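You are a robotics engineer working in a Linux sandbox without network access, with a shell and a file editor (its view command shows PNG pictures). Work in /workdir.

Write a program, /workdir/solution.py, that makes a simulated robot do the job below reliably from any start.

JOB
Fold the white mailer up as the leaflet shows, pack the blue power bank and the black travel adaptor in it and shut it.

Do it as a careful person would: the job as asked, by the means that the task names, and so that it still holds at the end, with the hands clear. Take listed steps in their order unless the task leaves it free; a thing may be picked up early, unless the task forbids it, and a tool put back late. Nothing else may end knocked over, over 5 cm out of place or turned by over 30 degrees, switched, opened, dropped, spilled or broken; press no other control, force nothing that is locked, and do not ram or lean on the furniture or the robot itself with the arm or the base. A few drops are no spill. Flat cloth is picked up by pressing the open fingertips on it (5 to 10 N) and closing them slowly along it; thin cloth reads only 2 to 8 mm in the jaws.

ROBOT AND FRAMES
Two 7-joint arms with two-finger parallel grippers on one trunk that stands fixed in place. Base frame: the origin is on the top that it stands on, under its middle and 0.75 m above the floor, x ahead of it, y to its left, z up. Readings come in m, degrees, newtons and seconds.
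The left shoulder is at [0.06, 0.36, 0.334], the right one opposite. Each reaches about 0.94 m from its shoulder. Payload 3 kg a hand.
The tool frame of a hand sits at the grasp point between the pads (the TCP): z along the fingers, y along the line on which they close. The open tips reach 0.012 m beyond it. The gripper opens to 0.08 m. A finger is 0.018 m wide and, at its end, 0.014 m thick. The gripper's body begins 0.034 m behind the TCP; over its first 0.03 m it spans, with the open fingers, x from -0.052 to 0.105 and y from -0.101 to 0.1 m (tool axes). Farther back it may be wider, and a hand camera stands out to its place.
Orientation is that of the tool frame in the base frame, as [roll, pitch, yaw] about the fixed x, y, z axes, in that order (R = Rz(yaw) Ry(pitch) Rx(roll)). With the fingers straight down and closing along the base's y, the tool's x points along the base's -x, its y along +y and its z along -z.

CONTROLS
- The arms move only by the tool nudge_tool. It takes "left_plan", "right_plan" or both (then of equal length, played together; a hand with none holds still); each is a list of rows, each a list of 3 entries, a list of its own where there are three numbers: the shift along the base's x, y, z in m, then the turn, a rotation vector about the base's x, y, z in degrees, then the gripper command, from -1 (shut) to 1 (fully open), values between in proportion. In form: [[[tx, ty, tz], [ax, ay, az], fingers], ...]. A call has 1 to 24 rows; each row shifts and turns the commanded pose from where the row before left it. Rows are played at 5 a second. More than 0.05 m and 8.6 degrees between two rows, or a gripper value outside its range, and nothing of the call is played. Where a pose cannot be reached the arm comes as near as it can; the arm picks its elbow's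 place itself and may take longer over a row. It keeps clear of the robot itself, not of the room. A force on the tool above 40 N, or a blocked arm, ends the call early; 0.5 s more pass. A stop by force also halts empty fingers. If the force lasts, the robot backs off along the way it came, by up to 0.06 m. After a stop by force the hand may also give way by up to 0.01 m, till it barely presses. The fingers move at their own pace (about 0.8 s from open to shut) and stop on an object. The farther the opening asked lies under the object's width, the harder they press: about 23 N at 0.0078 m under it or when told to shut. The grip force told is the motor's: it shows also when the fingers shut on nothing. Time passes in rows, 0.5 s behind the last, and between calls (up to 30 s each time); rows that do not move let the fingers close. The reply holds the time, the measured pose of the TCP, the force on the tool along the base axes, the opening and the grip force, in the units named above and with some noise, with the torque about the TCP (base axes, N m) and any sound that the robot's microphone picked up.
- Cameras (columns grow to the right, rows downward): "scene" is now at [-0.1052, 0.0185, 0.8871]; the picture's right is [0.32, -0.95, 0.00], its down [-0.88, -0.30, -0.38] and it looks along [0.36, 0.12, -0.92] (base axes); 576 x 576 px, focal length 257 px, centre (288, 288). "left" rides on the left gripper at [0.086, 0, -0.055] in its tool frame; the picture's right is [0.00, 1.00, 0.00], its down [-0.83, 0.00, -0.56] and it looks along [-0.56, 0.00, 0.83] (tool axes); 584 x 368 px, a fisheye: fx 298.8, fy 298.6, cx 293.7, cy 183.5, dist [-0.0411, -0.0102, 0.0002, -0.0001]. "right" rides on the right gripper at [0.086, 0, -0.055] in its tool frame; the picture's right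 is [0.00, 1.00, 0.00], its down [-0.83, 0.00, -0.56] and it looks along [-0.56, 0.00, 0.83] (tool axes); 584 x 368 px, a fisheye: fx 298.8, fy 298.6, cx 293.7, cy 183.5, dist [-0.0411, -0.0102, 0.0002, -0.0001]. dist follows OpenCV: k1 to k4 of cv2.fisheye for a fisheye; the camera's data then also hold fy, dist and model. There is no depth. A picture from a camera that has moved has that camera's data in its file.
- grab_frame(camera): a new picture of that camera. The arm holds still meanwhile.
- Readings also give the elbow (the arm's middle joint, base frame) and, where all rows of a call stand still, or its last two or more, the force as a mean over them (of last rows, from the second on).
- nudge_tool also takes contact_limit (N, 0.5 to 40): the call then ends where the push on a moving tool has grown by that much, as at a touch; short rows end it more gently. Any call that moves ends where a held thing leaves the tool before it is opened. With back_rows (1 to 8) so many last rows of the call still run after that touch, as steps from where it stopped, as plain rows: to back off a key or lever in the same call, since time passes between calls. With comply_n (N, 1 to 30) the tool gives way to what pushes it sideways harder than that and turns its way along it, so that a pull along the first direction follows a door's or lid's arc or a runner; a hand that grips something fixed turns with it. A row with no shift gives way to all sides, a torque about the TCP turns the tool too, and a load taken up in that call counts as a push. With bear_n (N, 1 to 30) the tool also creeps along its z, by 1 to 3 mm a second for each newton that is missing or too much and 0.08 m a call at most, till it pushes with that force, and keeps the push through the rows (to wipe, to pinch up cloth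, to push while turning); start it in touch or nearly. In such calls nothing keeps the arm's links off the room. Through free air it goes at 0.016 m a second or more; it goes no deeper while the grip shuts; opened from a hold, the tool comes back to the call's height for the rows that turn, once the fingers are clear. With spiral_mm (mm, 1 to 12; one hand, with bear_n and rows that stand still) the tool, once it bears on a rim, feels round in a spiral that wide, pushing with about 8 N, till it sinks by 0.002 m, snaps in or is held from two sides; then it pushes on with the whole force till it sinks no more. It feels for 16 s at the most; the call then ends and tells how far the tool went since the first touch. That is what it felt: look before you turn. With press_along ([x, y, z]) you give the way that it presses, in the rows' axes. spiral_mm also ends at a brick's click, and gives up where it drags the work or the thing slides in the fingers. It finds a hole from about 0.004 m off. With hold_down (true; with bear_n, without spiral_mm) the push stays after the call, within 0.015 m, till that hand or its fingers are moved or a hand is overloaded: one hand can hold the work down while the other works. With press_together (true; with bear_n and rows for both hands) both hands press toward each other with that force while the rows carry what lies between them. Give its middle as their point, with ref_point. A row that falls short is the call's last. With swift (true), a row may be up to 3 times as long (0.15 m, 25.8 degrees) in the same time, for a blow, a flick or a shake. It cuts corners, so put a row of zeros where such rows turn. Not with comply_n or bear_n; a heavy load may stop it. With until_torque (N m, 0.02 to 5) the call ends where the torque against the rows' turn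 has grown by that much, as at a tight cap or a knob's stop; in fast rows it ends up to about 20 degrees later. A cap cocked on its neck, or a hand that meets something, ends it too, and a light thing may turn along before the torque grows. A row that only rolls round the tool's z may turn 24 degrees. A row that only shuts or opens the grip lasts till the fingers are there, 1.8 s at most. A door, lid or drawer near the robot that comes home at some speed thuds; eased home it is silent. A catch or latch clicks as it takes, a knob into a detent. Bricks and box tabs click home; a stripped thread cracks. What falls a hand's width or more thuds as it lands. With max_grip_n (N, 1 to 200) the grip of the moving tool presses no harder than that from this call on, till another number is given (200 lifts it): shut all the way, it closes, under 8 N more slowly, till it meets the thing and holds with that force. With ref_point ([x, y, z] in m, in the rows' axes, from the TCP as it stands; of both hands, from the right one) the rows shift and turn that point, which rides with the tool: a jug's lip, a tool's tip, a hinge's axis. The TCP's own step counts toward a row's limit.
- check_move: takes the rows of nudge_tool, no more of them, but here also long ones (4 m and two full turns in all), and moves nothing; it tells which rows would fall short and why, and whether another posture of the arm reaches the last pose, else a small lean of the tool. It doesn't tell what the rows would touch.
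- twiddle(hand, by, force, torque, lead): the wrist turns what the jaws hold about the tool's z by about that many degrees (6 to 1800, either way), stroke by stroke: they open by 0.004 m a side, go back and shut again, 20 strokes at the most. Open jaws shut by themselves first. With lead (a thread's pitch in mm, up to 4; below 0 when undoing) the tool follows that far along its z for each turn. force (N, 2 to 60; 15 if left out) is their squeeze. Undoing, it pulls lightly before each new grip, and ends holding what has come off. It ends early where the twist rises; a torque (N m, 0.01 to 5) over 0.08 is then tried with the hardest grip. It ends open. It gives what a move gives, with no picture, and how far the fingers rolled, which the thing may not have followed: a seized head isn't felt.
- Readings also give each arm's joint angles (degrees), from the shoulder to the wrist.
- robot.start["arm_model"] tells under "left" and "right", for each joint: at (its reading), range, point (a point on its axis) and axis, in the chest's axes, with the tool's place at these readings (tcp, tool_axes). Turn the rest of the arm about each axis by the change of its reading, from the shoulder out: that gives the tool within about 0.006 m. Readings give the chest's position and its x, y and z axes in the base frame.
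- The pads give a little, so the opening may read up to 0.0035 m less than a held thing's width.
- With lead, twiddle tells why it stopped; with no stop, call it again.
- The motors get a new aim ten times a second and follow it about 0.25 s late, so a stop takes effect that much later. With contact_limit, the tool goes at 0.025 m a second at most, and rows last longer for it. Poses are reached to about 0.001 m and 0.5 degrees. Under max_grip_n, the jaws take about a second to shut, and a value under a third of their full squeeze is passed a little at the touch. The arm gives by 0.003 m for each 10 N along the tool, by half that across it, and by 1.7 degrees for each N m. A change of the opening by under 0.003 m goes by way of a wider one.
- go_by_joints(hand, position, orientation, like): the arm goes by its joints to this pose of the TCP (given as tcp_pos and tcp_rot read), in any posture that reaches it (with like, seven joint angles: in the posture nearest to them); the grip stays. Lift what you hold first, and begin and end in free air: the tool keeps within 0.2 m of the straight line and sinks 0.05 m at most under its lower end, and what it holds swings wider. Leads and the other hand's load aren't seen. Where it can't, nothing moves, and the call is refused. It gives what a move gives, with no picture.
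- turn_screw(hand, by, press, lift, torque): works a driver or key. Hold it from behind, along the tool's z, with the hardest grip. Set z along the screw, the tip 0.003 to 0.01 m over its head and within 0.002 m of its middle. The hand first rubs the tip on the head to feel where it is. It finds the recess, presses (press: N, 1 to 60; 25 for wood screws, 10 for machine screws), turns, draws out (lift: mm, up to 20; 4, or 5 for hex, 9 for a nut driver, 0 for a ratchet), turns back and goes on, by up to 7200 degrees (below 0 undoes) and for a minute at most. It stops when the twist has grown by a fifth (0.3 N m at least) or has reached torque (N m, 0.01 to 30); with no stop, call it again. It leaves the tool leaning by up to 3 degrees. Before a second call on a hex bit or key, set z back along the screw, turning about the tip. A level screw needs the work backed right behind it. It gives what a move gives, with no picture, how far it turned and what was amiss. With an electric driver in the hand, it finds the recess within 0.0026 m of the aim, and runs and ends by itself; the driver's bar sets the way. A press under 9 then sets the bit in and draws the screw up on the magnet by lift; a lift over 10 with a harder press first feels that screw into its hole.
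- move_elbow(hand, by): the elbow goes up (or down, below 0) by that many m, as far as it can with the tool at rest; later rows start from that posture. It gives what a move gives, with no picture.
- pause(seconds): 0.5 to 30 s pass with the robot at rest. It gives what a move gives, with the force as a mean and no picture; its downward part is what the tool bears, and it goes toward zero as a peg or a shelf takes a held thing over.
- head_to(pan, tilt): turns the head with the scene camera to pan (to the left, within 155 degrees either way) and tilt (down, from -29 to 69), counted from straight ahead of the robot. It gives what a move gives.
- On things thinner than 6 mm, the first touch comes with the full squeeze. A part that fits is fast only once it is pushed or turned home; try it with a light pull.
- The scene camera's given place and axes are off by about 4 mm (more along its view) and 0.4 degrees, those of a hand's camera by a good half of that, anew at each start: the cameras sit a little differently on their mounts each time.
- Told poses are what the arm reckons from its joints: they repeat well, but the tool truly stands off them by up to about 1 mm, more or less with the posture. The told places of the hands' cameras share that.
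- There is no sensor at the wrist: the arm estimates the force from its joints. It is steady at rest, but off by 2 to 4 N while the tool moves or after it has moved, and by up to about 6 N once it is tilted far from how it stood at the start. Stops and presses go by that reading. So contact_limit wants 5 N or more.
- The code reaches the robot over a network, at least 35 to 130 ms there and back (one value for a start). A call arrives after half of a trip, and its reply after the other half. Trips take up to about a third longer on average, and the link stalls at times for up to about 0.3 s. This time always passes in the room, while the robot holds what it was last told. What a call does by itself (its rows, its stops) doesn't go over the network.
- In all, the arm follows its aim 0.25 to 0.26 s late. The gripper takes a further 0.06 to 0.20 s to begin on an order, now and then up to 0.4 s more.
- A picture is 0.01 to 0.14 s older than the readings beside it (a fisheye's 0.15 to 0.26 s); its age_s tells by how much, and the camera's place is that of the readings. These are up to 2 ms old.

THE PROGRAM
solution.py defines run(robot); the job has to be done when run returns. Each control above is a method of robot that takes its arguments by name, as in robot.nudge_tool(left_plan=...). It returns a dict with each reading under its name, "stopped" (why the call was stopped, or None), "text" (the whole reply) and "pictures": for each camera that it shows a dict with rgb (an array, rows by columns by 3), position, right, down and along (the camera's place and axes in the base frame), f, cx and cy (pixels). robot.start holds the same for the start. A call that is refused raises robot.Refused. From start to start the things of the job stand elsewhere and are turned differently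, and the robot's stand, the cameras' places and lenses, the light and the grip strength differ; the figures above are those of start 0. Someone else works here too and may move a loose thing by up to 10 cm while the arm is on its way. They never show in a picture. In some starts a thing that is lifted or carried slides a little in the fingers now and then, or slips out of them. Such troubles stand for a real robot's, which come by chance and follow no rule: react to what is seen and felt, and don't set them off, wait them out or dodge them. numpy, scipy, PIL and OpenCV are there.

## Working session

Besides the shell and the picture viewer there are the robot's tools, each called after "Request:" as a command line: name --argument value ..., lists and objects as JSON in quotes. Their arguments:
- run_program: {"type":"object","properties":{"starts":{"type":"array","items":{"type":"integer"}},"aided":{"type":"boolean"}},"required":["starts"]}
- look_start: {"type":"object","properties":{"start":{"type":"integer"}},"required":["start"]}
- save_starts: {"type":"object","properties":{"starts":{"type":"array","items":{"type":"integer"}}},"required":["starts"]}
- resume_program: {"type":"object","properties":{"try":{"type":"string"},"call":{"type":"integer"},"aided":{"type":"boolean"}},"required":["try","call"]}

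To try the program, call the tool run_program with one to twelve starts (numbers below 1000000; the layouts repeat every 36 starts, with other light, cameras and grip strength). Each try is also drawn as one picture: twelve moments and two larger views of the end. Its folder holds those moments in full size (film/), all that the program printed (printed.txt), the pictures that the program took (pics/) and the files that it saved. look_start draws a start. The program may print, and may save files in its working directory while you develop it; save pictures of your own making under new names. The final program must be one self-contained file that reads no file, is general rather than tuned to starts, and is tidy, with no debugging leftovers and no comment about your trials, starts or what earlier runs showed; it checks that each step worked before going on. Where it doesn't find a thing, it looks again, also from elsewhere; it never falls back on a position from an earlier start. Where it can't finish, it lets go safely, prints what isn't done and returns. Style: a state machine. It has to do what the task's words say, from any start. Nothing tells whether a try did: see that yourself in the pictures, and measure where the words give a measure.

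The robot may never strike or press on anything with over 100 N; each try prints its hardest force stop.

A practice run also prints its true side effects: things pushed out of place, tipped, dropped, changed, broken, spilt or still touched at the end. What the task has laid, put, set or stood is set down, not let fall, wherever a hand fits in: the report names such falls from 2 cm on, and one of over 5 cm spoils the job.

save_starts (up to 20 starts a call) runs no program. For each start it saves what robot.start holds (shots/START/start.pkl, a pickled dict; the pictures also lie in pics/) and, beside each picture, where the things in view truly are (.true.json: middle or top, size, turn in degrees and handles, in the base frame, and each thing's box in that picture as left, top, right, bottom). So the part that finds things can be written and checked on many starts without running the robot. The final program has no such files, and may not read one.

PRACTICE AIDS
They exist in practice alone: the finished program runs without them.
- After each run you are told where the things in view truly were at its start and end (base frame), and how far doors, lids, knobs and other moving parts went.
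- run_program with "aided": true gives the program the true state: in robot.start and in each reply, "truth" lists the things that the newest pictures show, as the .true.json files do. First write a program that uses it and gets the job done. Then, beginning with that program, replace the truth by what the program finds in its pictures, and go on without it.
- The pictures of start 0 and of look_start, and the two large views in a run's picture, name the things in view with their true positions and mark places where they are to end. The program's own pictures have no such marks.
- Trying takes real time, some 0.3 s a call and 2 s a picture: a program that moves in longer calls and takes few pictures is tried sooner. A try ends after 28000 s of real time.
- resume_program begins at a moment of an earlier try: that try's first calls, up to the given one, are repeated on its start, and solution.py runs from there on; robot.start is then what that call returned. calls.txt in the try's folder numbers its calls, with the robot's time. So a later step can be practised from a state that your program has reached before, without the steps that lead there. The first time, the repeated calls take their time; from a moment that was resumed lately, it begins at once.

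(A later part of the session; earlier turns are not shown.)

```bash
cd /workdir; cat dev/src/f_items.py; cat dev/src/i_job.py
```

```text
# ---------------------------------------------------------------------------- handling the two items

Grasp = namedtuple("Grasp", "hand R")
ASIDE = 0.42  # An item that far to the side is clear of the folding.


def in_the_way(item, place):
    return (footprint(item, place)[:, 1] * np.sign(place.y)).min() < (0.345 if place.y > 0 else 0.315)


class Handler:
    """Picks the items up and sets them down."""

    def __init__(self, rig, eyes):
        self.rig, self.eyes = rig, eyes

    def grasps(self, item, place, leans=(0,), skews=(0,)):
        """The grasps on two flat sides that the arms reach with ease, the most upright first."""
        options = []
        for hand in HANDS:
            radius = np.linalg.norm(place.at() - FOOT[hand])
            for turn in range(90, 450, 360 // item.ways):
                for skew in skews:
                    for lean in leans:
                        yaw = place.yaw + turn + skew
                        if radius < 0.75:
                            options.append((lean + 1.5 * abs(skew) + 25 * (radius > 0.45) - turn % 180 / 90,
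                                            Grasp(hand, attitude(yaw, lean, yaw))))
        for _, grasp in sorted(options, key=lambda option: option[0]):
            if self.rig.can_work(grasp.hand, tip_over(place.at(), 0.004, grasp.R)):
                yield grasp

    def parking(self, item, grasp):
        """The pose that sets an item down at the side of the table, where an upright hand gets it again; or None."""
        rig, room, hand = self.rig, self.eyes.room_for(item), grasp.hand
        start = polar(hand, tip_over(self.eyes.places[item].at(), 0.03, grasp.R))

        def wrist_is_free(pose):
            wrist = balls(hand, posture(hand, pose))[WRIST_BALLS]
            return ((room.distance(wrist) > wrist[:, 3]) | (wrist[:, 2] - wrist[:, 3] > 0.28)).all()

        def way_is_free(pose):
            return all(rig.ease(hand, from_polar(hand, values)) > -0.3 for values in np.linspace(start, polar(hand, pose), 5)[1:-1])

        spots = Room.cells()[::2, ::2].reshape(-1, 2)
        radius = np.linalg.norm(spots - FOOT[hand][:2], axis=1)
        margin = np.minimum(room.distance(spots) - 0.02, room.inside(spots))
        cost = np.abs(radius - 0.38) + 4 * np.maximum(0.09 - margin, 0)
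        usable = np.flatnonzero((margin > 0.06) & (radius > 0.345) & (radius < 0.6) & (spots[:, 0] > 0.1)
                                & (spots[:, 1] * SIDE[hand] > ASIDE))
        lean = math.degrees(math.acos(min(1, -grasp.R[2, 2])))
        cramped = None
        for spot in spots[usable[np.argsort(cost[usable])[:20]]]:
            for yaw in (bearing(spot - FOOT[hand][:2]), 90 * SIDE[hand], 0, -40 * SIDE[hand]):
                pose = tip_over(spot, 0.004, attitude(yaw, lean, yaw))
                if rig.ease(hand, pose) > 0.3 and rig.can_work(hand, tip_over(spot, 0.004, attitude(yaw))) and way_is_free(pose):
                    if wrist_is_free(pose):
                        return pose
                    cramped = cramped or pose
        return cramped

    def draw_out(self, item, place, way=None):
        """Drags an item by a fingertip on its top: away from the nearer arm's foot, unless a way is given."""
        rig = self.rig
        nearer = min(HANDS, key=lambda name: np.linalg.norm(place.at() - FOOT[name]))
        outward = bearing(place.at() - FOOT[nearer])
        way = 0.07 * heading(outward * 0.4) if way is None else way
        for hand, lean, share in itertools.product((nearer, OTHER[nearer]), (0, 13, 25, 35, 45, 58), (1, 0.7, 0.4, 0)):
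            start = tip_over(place.at(), item.height, attitude(share * outward, lean, share * outward))
            if rig.can_work(hand, start, shifted(start, way)):
                rig.rest(OTHER[hand])
                rig.hover(hand, start, 0)
                rig.descend({hand: start}, 0.004)
                rig.by(hand, -0.0065 * UP, step=0.0015)
                rig.by(hand, way, step=0.005)
                rig.leave(hand)
                self.eyes.item_near(item, place.moved(way), hand)
                return
        self.eyes.doubt(item, place)
        raise Trouble("the %s is out of reach" % item.name)

    def draw_free(self, item, place):
        """Drags an item away from what lies close by, where that leaves the fingers more room."""
        room = self.eyes.room_for(item, only_tall=True)
        ways = np.vstack([(0, 0), 0.04 * COMPASS])
        goals = place.at()[:2] + ways
        radius = np.min([np.linalg.norm(goals - FOOT[hand][:2], axis=1) for hand in HANDS], 0)
        best = np.argmax(np.minimum(room.distance(goals), 0.1) + 3 * np.minimum(room.inside(goals), 0.04)
                         + 0.3 * np.minimum(radius, 0.32) - 0.01 * np.any(ways, 1))
        if best:
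            self.draw_out(item, place, np.r_[ways[best], 0])

    def holds(self, grasp):
        return 0.043 < self.rig.gap(grasp.hand) < 0.067

    def check_grip(self, item, grasp):
        if not self.holds(grasp):
            self.eyes.forget(item)
            raise Trouble("the %s slipped out of the fingers" % item.name)

    def pick(self, item, place, grasp, height):
        """Grips an item with the fingertips at a height and lifts it a little; gives the pose of the grip."""
        rig, hand = self.rig, grasp.hand
        over = tip_over(place.at(), item.height + 0.06, grasp.R)
        rig.rest(OTHER[hand])
        rig.hover(hand, over, OPEN)
        rig.descend({hand: over}, 0)
        seen = self.eyes.item_near(item, place, hand)
        if seen.apart(place) > 0.02 or abs(seen.yaw - place.yaw) > 12:
            raise Trouble("the %s lies elsewhere now" % item.name)
        R = about(UP, seen.yaw - place.yaw) @ grasp.R
        rig.must({hand: tip_over(seen.at(), 0.05, R)}, step=0.025)
        if rig.feel(hand, tip_over(seen.at(), height, R), step=0.004, limit=8):
            rig.leave(hand, over=0.05)
            self.draw_free(item, seen)
            raise Trouble("the hand met something next to the %s" % item.name)
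        rig.grip(hand, 0, max_grip_n=200)
        if not (self.holds(grasp) and rig.by(hand, 0.02 * UP, step=0.01) and self.holds(grasp)):
            self.set_down(grasp, tip_over(seen.at(), height, R))
            raise Trouble("the fingers did not get the %s" % item.name)
        return tip_over(seen.at(), height, R)

    def carry(self, item, grasp, goal, low):
        """Takes an item round the arm's foot, low and over the table, so that a slip does no harm.

        The way bends inward round other things, and rises over them only where that does not help.
        """
        rig, room, hand = self.rig, self.eyes.room_for(item, only_tall=True), grasp.hand
        way = np.linspace(polar(hand, rig.aim[hand]), polar(hand, goal), 21)
        inward = np.zeros(len(way))
        for k, (azimuth, radius) in enumerate(way[:, :2]):
            shifts = np.arange(0, max(radius - 0.24, 0.001), 0.005)
            points = FOOT[hand] + np.outer(radius - shifts, heading(azimuth))
            free = room.distance(points)
            bend = free.max() > 0.07 and np.linalg.norm((points[0] - goal.p)[:2]) > 0.12
            inward[k] = shifts[np.argmax(10 * np.minimum(room.inside(points), 0.045) + bend * np.minimum(free, 0.085))]
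        way[1:-1, 1] -= inward[1:-1]
        way[1:-1, 5] = np.maximum(way[1:-1, 5], 250 * (0.31 - way[1:-1, 1]))
        free = room.distance(np.array([from_polar(hand, values).p for values in way]))
        way[:, 2] = low + TIP + np.interp(minimum_filter1d(free, 3), (0.06, 0.065, 0.11, 0.115), (0.09, 0.035, 0.035, 0.02))
        rig.must({hand: [from_polar(hand, values) for values in way]}, step=0.025)
        self.check_grip(item, grasp)

    def set_down(self, grasp, pose):
        rig, hand = self.rig, grasp.hand
        rig.move({hand: shifted(pose, 0.015 * UP)}, step=0.015)
        rig.feel(hand, shifted(pose, -0.002 * UP), step=0.003, limit=7)
        rig.grip(hand, OPEN)
        rig.leave(hand, over=0.04)

    def take(self, item, place, grasp, height, onward):
        """Picks an item up and goes on with it; if that fails, what the fingers still hold is put back."""
        origin = self.pick(item, place, grasp, height)
        try:
            onward()
        except Trouble:
            if self.holds(grasp):
                self.carry(item, grasp, origin, height)
                self.set_down(grasp, origin)
            raise

    def put_aside(self, item):
        place = self.eyes.item(item)
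        for grasp in self.grasps(item, place, (0, 14, 28, 40), (0, -15, 15)):
            goal = self.parking(item, grasp)
            if goal:
                self.take(item, place, grasp, 0.004, lambda: self.carry(item, grasp, goal, 0.004))
                self.set_down(grasp, goal)
                self.eyes.item_near(item, Place(*goal.p[:2], bearing(goal.R[:, 1])), grasp.hand)
                return
        self.draw_out(item, place)

    def pack(self, item, box, X):
        """Lowers an item into the mailer till the hand's body meets the rim, a finger's width over the bottom."""
        rig, place, height = self.rig, self.eyes.item(item), 0.012
        grasp = next(self.grasps(item, place), None)
        if grasp is None:
            self.put_aside(item)
            return
        hand, R = grasp.hand, attitude(box.yaw + 90)
        beside, over = (tip_over(point, 0.09 + height, R) for point in (box.at(-SIDE[hand] * 0.16, 0.01), box.at(X, 0.004)))

        def put_in():
            self.carry(item, grasp, beside, height)
            rig.must({hand: [beside, over]}, step=0.025)
            self.check_grip(item, grasp)
            if rig.feel(hand, tip_over(box.at(X, 0.004), 0.038, R), step=0.008, limit=8) and rig.pose(hand).p[2] > 0.075:
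                rig.must({hand: [over, beside]}, step=0.02)
                raise Trouble("the %s met the rim" % item.name)

        self.take(item, place, grasp, height, put_in)
        rig.feel(hand, tip_over(box.at(X, 0.004), 0.028, R))
        rig.grip(hand, rig.gap(hand) + 0.008)
        rig.dwell(1)
        rig.leave(hand, over=0.06)
        self.eyes.forget(item)


# ---------------------------------------------------------------------------- the job

class Job:
    """A state machine. A state looks first: it works and stays till its goal is seen, and then names the next."""

    # State: what it brings about, and how often it may be entered.
    STATES = {
        "survey": ("finding the things", 3),
        "clear": ("making room", 12),
        "lay_out": ("laying the blank out", 36),
        "tuck": ("creasing the tuck flap", 8),
        "wings": ("folding the lid's wings", 12),
        "back": ("folding the back wall", 6),
        "front": ("folding the front wall", 14),
        "left_ears": ("turning the left ears in", 9),
        "right_ears": ("turning the right ears in", 9),
        "right_side": ("locking the right side", 12),
        "left_side": ("locking the left side", 9),
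        "pack": ("packing the power bank and the adaptor", 18),
        "lid": ("shutting the lid", 12),
    }

    def __init__(self, rig, eyes):
        self.rig, self.eyes = rig, eyes
        self.handler, self.slider, self.folder = Handler(rig, eyes), Slider(rig, eyes), Folder(rig, eyes)
        self.squeezed_twice = []

    def run(self, state="survey"):
        visits = dict.fromkeys(self.STATES, 0)
        while state != "done" and visits[state] < self.STATES[state][1]:
            visits[state] += 1
            try:
                state = getattr(self, state)() or state
            except (Trouble, self.rig.robot.Refused) as trouble:
                print("While %s: %s." % (self.STATES[state][0], trouble))
                self.rig.let_go("right", "left")
        try:
            self.rig.rest(*HANDS)
        except Trouble as trouble:
            print("While drawing back: %s." % trouble)
        left = list(self.STATES)[list(self.STATES).index(state):] if state != "done" else []
        print("Not done: %s." % ", ".join(self.STATES[name][0] for name in left) if left else "Done.")

    def survey(self):
        self.eyes.survey()
        return "clear"

    def clear(self):
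        for item in ITEMS:
            if in_the_way(item, self.eyes.item(item)):
                return self.handler.put_aside(item)
        return "lay_out"

    def lay_out(self):
        place = self.eyes.blank()
        if any(in_the_way(item, self.eyes.item(item)) for item in ITEMS):
            return "clear"
        if abs(place.x - FLAT_PLACE.x) > 0.009 or not near(place, FLAT_PLACE, 0.02, 3.4):
            return self.slider.slide(place, FLAT_PLACE)
        self.eyes.calibrate()
        return "tuck"

    def tuck(self):
        shape = self.eyes.look()
        if shape.angles["tuck"] > 40:
            return "wings"
        if not near(shape.place, FLAT_PLACE, 0.03, 7):
            return "lay_out"
        return self.folder.crease_tuck(shape)

    def wings(self):
        shape = self.eyes.look()
        hands = [hand for hand in HANDS if shape.angles[hand + " wing"] < 82]
        if not hands:
            return "back"
        if near(shape.place, WING_PLACE, 0.022, 8):
            return self.folder.crease_wings(shape, hands)
        if shape.angles["right wing"] > 75:
            return self.folder.carry(shape, WING_PLACE)
        if abs(wrap(shape.place.yaw - WING_PLACE.yaw)) < 6:
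            return self.slider.drag(shape.place, WING_PLACE.at() - shape.place.at())
        return self.slider.slide(shape.place, WING_PLACE)

    def back(self):
        shape = self.eyes.look()
        if shape.angles["back"] > 62:
            return "front"
        return self.folder.crease_back(shape)

    def front(self):
        shape = self.eyes.look()
        if shape.angles["front"] > 70:
            return "left_ears"
        if not near(shape.place, SIDE_PLACE["left"], 0.02, 4):
            return self.folder.carry(shape, SIDE_PLACE["left"])
        return self.folder.crease_front(shape)

    def ears(self, hand, following):
        shape = self.eyes.look()
        walls = [wall for wall in ("front", "back") if shape.angles["%s %s ear" % (hand, wall)] < 76]
        if not walls:
            self.eyes.fast += of(hand, EARS)
            return following
        if not near(shape.place, SIDE_PLACE[hand], 0.02, 4):
            return self.folder.carry(shape, SIDE_PLACE[hand])
        return self.folder.turn_ears(shape, hand, walls)

    def left_ears(self):
        return self.ears("left", "right_ears")

    def right_ears(self):
        return self.ears("right", "right_side")

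    def check_lock(self, shape, hand, following):
        """A side that stands is locked if both its tabs were heard, or if it still stands after a second squeeze."""
        if self.rig.clicks < 2 and hand not in self.squeezed_twice:
            self.squeezed_twice.append(hand)
            return self.folder.squeeze_again(shape, hand)
        self.eyes.fast += of(hand, LOCKED)
        return following

    def right_side(self):
        shape = self.eyes.look()
        if shape.angles["right outer"] > 80:
            return self.check_lock(shape, "right", "left_side")
        if not near(shape.place, SIDE_PLACE["right"], 0.02, 4) or shape.place.x > SIDE_PLACE["right"].x + 0.006:
            return self.folder.carry(shape, SIDE_PLACE["right"])
        return self.folder.fold_right_side(shape)

    def left_side(self):
        shape = self.eyes.look()
        if shape.angles["left outer"] > 80:
            return self.check_lock(shape, "left", "pack")
        return self.folder.fold_left_side(shape)

    def pack(self):
        shape = self.eyes.look()
        inside = self.eyes.packed()
        if len(inside) == len(ITEMS):
            return "lid"
        if not near(shape.place, PACK_PLACE, 0.02, 6):
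            return self.folder.carry(shape, PACK_PLACE)
        item = next(item for item in ITEMS if item not in inside)
        side = -np.sign(sum(inside.values()) + 1e-6)
        return self.handler.pack(item, shape.place, side * (0.026 if item == BANK else 0.03))

    def lid(self):
        shape = self.eyes.look()
        if shape.angles["back"] + shape.angles["lid"] > 152 and self.eyes.look_at_lid() > 175:
            return "done"
        if shape.angles["back"] + shape.angles["lid"] < 75 and not near(shape.place, PACK_PLACE, 0.025, 10):
            return self.folder.carry(shape, PACK_PLACE)
        return self.folder.work_lid(self.eyes.shape)


def run(robot):
    rig = Rig(robot)
    Job(rig, Eyes(rig)).run()
```

```bash
cd /workdir; cp tmp/final_v1.py solution.py; ls runs | tail -5; ls runs/086*; cat tmp/r168_a.py; cat runs/086*/printed.txt | tail -80
```

```text
085_start160
085_start163
085_start165
085_start168
086_start168
calls.txt
film
film.png
log.txt
pics
printed.txt
records.pkl
snaps.pkl
solution.py

def experiment(robot):
    rig, eyes, job = setup168(robot)
    H = job.handler; plain = H.carry; drops = [(-0.135, 0.01), (-0.17, -0.02)]
    def carry(item, grasp, goal, low):
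        plain(item, grasp, goal, low)
        if item == ADAPTOR and goal.p[2] > 0.09 and drops:
            X, Y = drops.pop(0); box = eyes.shape.place
            rig.move({grasp.hand: tip_over(box.at(X, Y), 0.09, goal.R)}, step=0.02)
            rig.grip(grasp.hand, 0.08); rig.leave(grasp.hand); eyes.forget(item); raise Trouble('test drop')
    H.carry = carry
    job.STATES = {**job.STATES, 'pack': ('packing', 16)}
    job.lid = lambda: 'done'
    job.run('pack'); rig.look(); rig.say('end')
While packing: the hand met something next to the blue power bank.
While packing: test drop.
While packing: the hand met something next to the black travel adaptor.
While packing: a move was stopped or fell short.
While packing: the hand met something next to the black travel adaptor.
While packing: the hand met something next to the black travel adaptor.
While packing: the hand met something next to the black travel adaptor.
While packing: the hand met something next to the black travel adaptor.
While packing: the black travel adaptor slipped out of the fingers.
While packing: the black travel adaptor slipped out of the fingers.
While packing: the black travel adaptor slipped out of the fingers.
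Not done: packing, shutting the lid.
```

```bash
cd /workdir; cat dev/src/a_geo.py dev/src/b_arm.py
```

```text
"""Folds the white mailer, packs the power bank and the travel adaptor in it and shuts it.

From the bottom up: geometry and the arms, the map of the table, vision, the single moves, and the state machine (Job).
"""
import itertools
import math
import re
from collections import namedtuple

import cv2
import numpy as np
from scipy.ndimage import minimum_filter1d
from scipy.spatial.transform import Rotation

# ---------------------------------------------------------------------------- geometry

Pose = namedtuple("Pose", "p R")
HANDS = ("left", "right")
SIDE = {"left": 1, "right": -1}
OTHER = {"left": "right", "right": "left"}
UP = np.array([0.0, 0.0, 1.0])
DOWN = np.diag([-1.0, 1.0, -1.0])
TIP = 0.0124
TIP_CORNERS = np.array([(x, y, TIP) for x in (-0.009, 0.009) for y in (-0.0145, 0.0145)])


class Trouble(Exception):
    """A step that did not work."""


def vec(*values):
    return np.array(values, float)


def heading(degrees):
    return vec(math.cos(math.radians(degrees)), math.sin(math.radians(degrees)), 0)


def bearing(v):
    return math.degrees(math.atan2(v[1], v[0]))


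def wrap(degrees, middle=0.0):
    return (degrees - middle + 180) % 360 - 180 + middle


def about(axis, degrees):
    return Rotation.from_rotvec(np.asarray(axis) * degrees, degrees=True).as_matrix()


def turned(v, degrees):
    """Plane vectors turned about the origin; broadcasts."""
    c, s = np.cos(np.radians(degrees)), np.sin(np.radians(degrees))
    return np.stack([c * v[..., 0] - s * v[..., 1], s * v[..., 0] + c * v[..., 1]], -1)


def attitude(yaw, lean=0.0, toward=0.0):
    """Fingers down with the camera on the side opposite to yaw, the wrist leaning toward a bearing."""
    return about(heading(toward + 90), lean) @ about(UP, yaw) @ DOWN


def extent(R, direction):
    """How far the shut fingertips stand out from the TCP along a direction."""
    return float((TIP_CORNERS @ R.T @ direction).max())


def tip_over(point, height, R):
    """The pose with the shut fingertips over a point and their lowest corner at a height."""
    p = vec(point[0], point[1], 0) - R[:, 2] * TIP
    p[2] = height + extent(R, -UP)
    return Pose(p, R)


def shifted(pose, shift):
    return Pose(pose.p + shift, pose.R)


def between(a, b):
    """The shift and the turn that lead from one pose to another."""
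    return b.p - a.p, Rotation.from_matrix(b.R @ a.R.T).as_rotvec(degrees=True)


# ---------------------------------------------------------------------------- model of the arms

FOOT = {"left": vec(0.06, 0.36, 0), "right": vec(0.06, -0.36, 0)}
JOINT_LOW = vec(-164, -99, -164, 6, -164, -33, -209)
JOINT_HIGH = vec(164, 99, 164, 174, 164, 179, 119)
LINKS = ((0, 0.333, 0), (0, 0, -90), (0, 0.316, 90), (0.0825, 0, 90), (-0.0825, 0.384, -90), (0, 0, 90),
         (0.088, 0, 90))
# Capsules (link, end, end, radius); link 7 is the tool frame.
CAPSULES = ((0, (0, 0, -0.27), (0, 0, -0.2), 0.075), (0, (0, 0, -0.15), (0, 0, 0), 0.06),
            (0, (0, -0.07, 0), (0, 0.07, 0), 0.06), (2, (0, 0, -0.22), (0, 0, -0.07), 0.06),
            (2, (0.0825, -0.06, 0), (0.0825, 0.06, 0), 0.055), (4, (0, 0, -0.32), (0, 0, -0.2), 0.055),
            (4, (0, -0.04, -0.2), (0, -0.085, -0.05), 0.04), (4, (0, 0, 0), (0, -0.08, 0), 0.05),
            (5, (0.088, -0.01, 0), (0.088, 0.04, 0), 0.046), (6, (0, 0, 0.06), (0, 0, 0.09), 0.045),
            (7, (0, -0.075, -0.068), (0, 0.075, -0.068), 0.034), (7, (0.04, 0, -0.09), (0.088, 0, -0.062), 0.022))
BALLS_EACH = 5
WRIST_BALLS = slice(6 * BALLS_EACH, None)
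POST = np.array([(0, 0, 0.02, 0.05)] + [(x, 0, 0.085, 0.032) for x in (-0.08, -0.04, 0, 0.025, 0.048)]
                + [(-0.16 * (z - 0.1), 0, z, 0.022) for z in np.arange(0.12, 0.85, 0.03)])


def link_frames(hand, q):
    m = -SIDE[hand]
    angles = np.radians([m * q[0], q[1], m * q[2], -q[3], m * q[4], 180 - q[5], m * q[6] + 180])
    frame, frames = np.eye(4), []
    frame[:3, 3] = FOOT[hand] + 0.001 * UP
    for (a, d, twist), angle in zip(LINKS, angles):
        ct, st = math.cos(math.radians(twist)), math.sin(math.radians(twist))
        c, s = math.cos(angle), math.sin(angle)
        frame = frame @ np.array([[c, -s, 0, a], [s * ct, c * ct, -st, -st * d], [s * st, c * st, ct, ct * d],
                                  [0, 0, 0, 1]])
        frames.append(frame)
    tool = frame.copy()
    tool[:3, 3] += 0.2072 * frame[:3, 2]
    return frames + [tool]


def polar(hand, pose):
    """A pose as seen from the arm's foot: bearing, radius, height, twist of the hand and its lean."""
    offset = pose.p - FOOT[hand]
    azimuth = bearing(offset)
    R = about(UP, -azimuth) @ pose.R
    axis = np.cross(UP, -R[:, 2])
    lean = axis * math.degrees(math.acos(np.clip(-R[2, 2], -1, 1))) / max(np.linalg.norm(axis), 1e-9)
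    level = about(lean, -1) @ R
    twist = wrap(bearing(-level[:, 0]), -45 * SIDE[hand])
    return vec(azimuth, math.hypot(*offset[:2]), pose.p[2], twist, lean[0], lean[1])


def from_polar(hand, values):
    azimuth, radius, height, twist, lean_x, lean_y = values
    R = about(UP, azimuth) @ about(vec(lean_x, lean_y, 0), 1) @ about(UP, twist) @ DOWN
    return Pose(FOOT[hand] + radius * heading(azimuth) + height * UP, R)


def posture(hand, pose):
    """Joint angles with the elbow up that reach a pose, or None."""
    m = -SIDE[hand]
    azimuth, _, _, twist, _, _ = polar(hand, pose)
    q = vec(m * azimuth, 15, 0, 145, 0, 20, np.clip(-m * twist, -205, 115))
    for i in range(40):
        frames = link_frames(hand, q)
        tool = frames[7]
        error = np.r_[pose.p - tool[:3, 3], 0.3 * Rotation.from_matrix(pose.R @ tool[:3, :3].T).as_rotvec()]
        if i > 8 and np.linalg.norm(error) < 1e-4:
            return q
        axes = np.array([f[:3, 2] for f in frames[:7]]) * vec(m, 1, m, -1, m, -1, m)[:, None]
        arms = tool[:3, 3] - np.array([f[:3, 3] for f in frames[:7]])
        jacobian = np.vstack([np.cross(axes, arms).T, 0.3 * axes.T])
        inverse = jacobian.T @ np.linalg.inv(jacobian @ jacobian.T + 1e-5 * np.eye(6))
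        change = np.degrees(inverse @ error)
        if i < 8:
            change -= 0.6 * (np.eye(7) - inverse @ jacobian) @ (q * vec(0, 0, 1, 0, 1, 0, 0))
        q = np.clip(q + change * min(1, 20 / max(np.abs(change).max(), 1e-9)), JOINT_LOW, JOINT_HIGH)
    return None


def balls(hand, q):
    """The arm as balls: rows of x, y, z, radius."""
    frames, rows = link_frames(hand, q), []
    for link, a, b, radius in CAPSULES:
        points = np.linspace(a, b, BALLS_EACH) @ frames[link][:3, :3].T + frames[link][:3, 3]
        rows.append(np.c_[points, np.full(BALLS_EACH, radius)])
    return np.vstack(rows)


def gap_between(a, b):
    return float((np.linalg.norm(a[:, None, :3] - b[None, :, :3], axis=2) - a[:, None, 3] - b[None, :, 3]).min())


def clearance(hand, q, other_q):
    """The least room between an arm and its own foot, the post and the other arm."""
    own = balls(hand, q)
    return min(gap_between(own[WRIST_BALLS], own[:3 * BALLS_EACH]), gap_between(own, POST),
               gap_between(own, balls(OTHER[hand], other_q)) - 0.015)


# ---------------------------------------------------------------------------- moving the arms

OPEN = 0.08
HOVER = 0.2
ROOMY = 0.33


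def above(hand, pose, height):
    """The place at a height over a pose, moved away from the arm's foot where it would be cramped."""
    x, y, _ = pose.p - FOOT[hand]
    if math.hypot(x, y) < ROOMY and (x > 0.09 or pose.p[1] * SIDE[hand] > 0.1):
        x, y = (math.sqrt(ROOMY ** 2 - y ** 2), y) if abs(y) < 0.25 else vec(x, y) * ROOMY / math.hypot(x, y)
    return Pose(FOOT[hand] + (x, y, height), pose.R)


def rest_pose(hand):
    return Pose(FOOT[hand] + vec(0.36, 0, 0.26), attitude(0))


REST_POSTURE = {hand: posture(hand, rest_pose(hand)) for hand in HANDS}


class Rig:
    """Keeps track of the commanded poses and turns paths of poses into rows."""

    def __init__(self, robot):
        self.robot = robot
        self.reading = robot.start
        self.aim = {hand: self.pose(hand) for hand in HANDS}
        self.opening = {hand: self.gap(hand) for hand in HANDS}
        self.walls = (vec(-1, -1), vec(1, 1))
        self.clicks = 0

    def call(self, name, **arguments):
        reply = getattr(self.robot, name)(**arguments)
        if "time_s" in reply:
            self.reading = reply
            self.clicks += reply["text"].count("click")
        return reply

    def pose(self, hand):
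        R = Rotation.from_euler("xyz", self.reading[hand + "_tcp_rot"], degrees=True).as_matrix()
        return Pose(vec(*self.reading[hand + "_tcp_pos"]), R)

    def joints(self, hand):
        return vec(*self.reading[hand + "_joint angles"])

    def force(self, hand):
        return vec(*self.reading[hand + "_contact_force"])

    def gap(self, hand):
        return self.reading[hand + "_finger_gap"]

    def spaced(self, paths, step):
        """The paths cut into poses that lie no more than a row apart."""
        poses = {hand: [self.aim[hand]] for hand in paths}
        for i in range(max(len(path) for path in paths.values())):
            moves = {hand: between(poses[hand][-1], path[min(i, len(path) - 1)]) for hand, path in paths.items()}
            count = max(1, *(math.ceil(max(np.linalg.norm(shift) / step, np.linalg.norm(turn) / 8.4) - 1e-6)
                             for shift, turn in moves.values()))
            for hand, (shift, turn) in moves.items():
                p, R = poses[hand][-1]
                poses[hand] += [Pose(p + shift * k / count, about(turn, k / count) @ R) for k in range(1, count + 1)]
        return {hand: path[1:] for hand, path in poses.items()}

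    def play(self, poses, options):
        """Plays poses as rows; gives the number of the row at which it stopped, or None."""
        count = len(next(iter(poses.values())))
        size = math.ceil(count / math.ceil(count / 24))
        for first in range(0, count, size):
            plans = {}
            for hand, path in poses.items():
                part = [self.aim[hand]] + path[first:first + size]
                fingers = float(np.clip(2 * self.opening[hand] / OPEN - 1, -1, 1))
                plans[hand + "_plan"] = [[v.tolist() for v in between(a, b)] + [fingers] for a, b in zip(part, part[1:])]
                self.aim[hand] = part[-1]
            reply = self.call("nudge_tool", **plans, **options)
            if reply["stopped"] or "out of reach" in reply["text"]:
                self.aim.update({hand: self.pose(hand) for hand in (HANDS if reply["stopped"] else poses)})
                row = re.search(r"in row (\d+)", reply["stopped"] or "")
                return first + (int(row.group(1)) if row else size) - 1
        return None

    def move(self, paths, step=0.048, wait=0, **options):
        """Plays a pose or a list of poses for each hand named; False if it was stopped or fell short.

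        A hand that stands by takes up its press again after a stop. After a mere jolt the rest is tried more slowly.
        """
        paths = {hand: [path] if isinstance(path, Pose) else path for hand, path in paths.items()}
        standing = {hand: self.aim[hand] for hand in HANDS if hand not in paths}
        for _ in range(3):
            poses = {hand: path + path[-1:] * wait for hand, path in self.spaced(paths, step).items()}
            row = self.play(poses, options)
            if row is None:
                return True
            reason = self.reading["stopped"] or ""
            jolt = "passed its limit" in reason and max(np.linalg.norm(self.force(hand)) for hand in HANDS) < 30
            for hand, press in standing.items():
                for _ in range(3):
                    if np.linalg.norm(self.aim[hand].p - press.p) > 0.0005:
                        self.play(self.spaced({hand: [press]}, 0.0015), {})
            if "contact_limit" in options or not (jolt or "left the tool" in reason):
                break
            off = sum(np.linalg.norm([pose.p - self.aim[hand].p for pose in path[:row + 1]], axis=1)
                      for hand, path in poses.items())
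            paths = {hand: path[int(np.argmin(off)):] for hand, path in poses.items()}
            step = min(step, 0.02) / 2
        return False

    def must(self, paths, **options):
        if not self.move(paths, **options):
            raise Trouble("a move was stopped or fell short")

    def feel(self, hand, pose, step=0.001, limit=5):
        """Moves a hand toward a pose; True if it touched something on the way."""
        return not self.move({hand: pose}, step=step, contact_limit=limit)

    def find_edge(self, hand, touching, outward):
        """Feels for an edge that the hand should meet at a pose; gives how much farther out it is."""
        for _ in range(3):
            if not self.feel(hand, shifted(touching, -0.008 * outward)):
                raise Trouble("the finger missed an edge")
            error = (self.pose(hand).p - touching.p) @ outward
            if error < 0.0025:
                break
        return error * outward

    def grip(self, hand, opening, **options):
        self.opening[hand] = opening
        self.move({hand: self.aim[hand]}, **options)

    def dwell(self, seconds=3):
        self.call("pause", seconds=seconds)

    def by(self, hand, shift, **options):
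        return self.move({hand: shifted(self.aim[hand], shift)}, **options)

    def travel(self, hand, goal):
        """Takes a hand through free air by its joints, which also puts its elbow right."""
        q = posture(hand, goal)
        if q is None:
            raise Trouble("the %s hand does not reach there" % hand)
        if np.linalg.norm(self.aim[hand].p - goal.p) > 0.002 or np.abs(q - self.joints(hand)).max() > 8:
            try:
                reply = self.call("go_by_joints", hand=hand, position=goal.p.tolist(), like=q.tolist(),
                                  orientation=Rotation.from_matrix(goal.R).as_euler("xyz", degrees=True).tolist())
                self.aim[hand] = self.pose(hand) if reply["stopped"] else goal
            except self.robot.Refused:
                self.swing(hand, goal)
        if np.linalg.norm(self.pose(hand).p - goal.p) > 0.005:
            self.must({hand: goal}, step=0.03)

    def passage(self, hand, goal):
        """The least room that an arm has on its way to a pose."""
        q = posture(hand, goal)
        way = [] if q is None else np.linspace(self.joints(hand), q, 9)[1:]
        return min((clearance(hand, step, self.joints(OTHER[hand])) for step in way), default=-1.0)

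    def spread(self, goals):
        """Takes both hands to their poses, first the one that has more room."""
        for hand in sorted(goals, key=lambda name: -self.passage(name, goals[name])):
            if self.passage(hand, goals[hand]) < -0.012:
                self.rest(hand)
            self.travel(hand, goals[hand])

    def swing(self, hand, goal):
        """Takes a hand round its own foot."""
        ends = polar(hand, self.aim[hand]), polar(hand, goal)
        self.must({hand: [from_polar(hand, values) for values in np.linspace(*ends, 16)[1:]]})

    def hover(self, hand, pose, opening):
        self.opening[hand] = opening
        self.travel(hand, above(hand, pose, max(HOVER, pose.p[2] + 0.03)))

    def descend(self, poses, over):
        """Brings hovering hands down to that far over their poses."""
        self.must({hand: [above(hand, pose, min(self.aim[hand].p[2], pose.p[2] + over + 0.02)),
                          shifted(pose, over * UP)] for hand, pose in poses.items()}, step=0.025)

    def leave(self, *hands, over=0.03):
        """Lifts hands straight up by that much, and then on to where they hover."""
        paths = {}
        for hand in hands:
            pose = self.aim[hand]
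            clear = pose.p[2] + over + 0.02
            if pose.p[2] < HOVER - 0.01:
                paths[hand] = [shifted(pose, over / 2 * UP), shifted(pose, over * UP), above(hand, pose, clear),
                               above(hand, pose, max(HOVER, clear))]
        if paths:
            self.must(paths)

    def rest(self, *hands):
        for hand in hands:
            self.travel(hand, rest_pose(hand))

    def press(self, hand, pose, depth=0.005):
        """Holds card down under fingertips that are to stand on it at a pose."""
        self.descend({hand: pose}, 0.003)
        self.must({hand: shifted(pose, -depth * UP)}, step=0.0015)

    def seat(self, poses):
        """Feels for the table under fingertips and sets them just clear of it; gives their heights."""
        self.descend(poses, 0.003)
        self.must({hand: shifted(pose, -0.003 * UP) for hand, pose in poses.items()}, step=0.001, wait=2)
        felt = {hand: self.pose(hand).p[2] - pose.p[2] for hand, pose in poses.items()}
        if max(felt.values()) > 0.002:
            raise Trouble("a fingertip came down on something")
        heights = {hand: (height if height > -0.002 else 0.0004) + 0.0008 for hand, height in felt.items()}
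        self.must({hand: shifted(pose, heights[hand] * UP) for hand, pose in poses.items()}, wait=1)
        return heights

    def let_go(self, *hands):
        """Opens what is pinched and takes the hands up."""
        for hand in hands:
            if self.aim[hand].p[2] < HOVER - 0.01:
                if self.gap(hand) > 0.0015:
                    self.grip(hand, min(OPEN, self.gap(hand) + 0.016), max_grip_n=200)
                self.by(hand, 0.04 * UP, step=0.01)
                self.move({hand: above(hand, self.aim[hand], max(HOVER, self.aim[hand].p[2]))}, step=0.025)

    def ease(self, hand, pose):
        """How far a pose keeps from the joints' ends and from the rest of the robot: 1 is ample, under 0 too little."""
        q = posture(hand, pose)
        if q is None:
            return -1.0
        joints = min((q - JOINT_LOW).min(), (JOINT_HIGH - q).min() + 2, (q[5] + 9) * 1.2, (100 - abs(q[4])) / 2)
        room = clearance(hand, q, REST_POSTURE[OTHER[hand]])
        body = balls(hand, q)
        walls = (np.minimum(body[:, :2] - self.walls[0], self.walls[1] - body[:, :2]) - body[:, 3:]).min()
        return min(1.0, (joints - 4) / 12, (room - 0.012) / 0.03, walls / 0.02)

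    def can_work(self, hand, *poses):
        """Whether a hand comes down on the first of these poses and reaches them all with ease."""
        way = (above(hand, poses[0], HOVER), shifted(poses[0], 0.06 * UP))
        return all(self.ease(hand, pose) > 0.3 for pose in poses + way)
```

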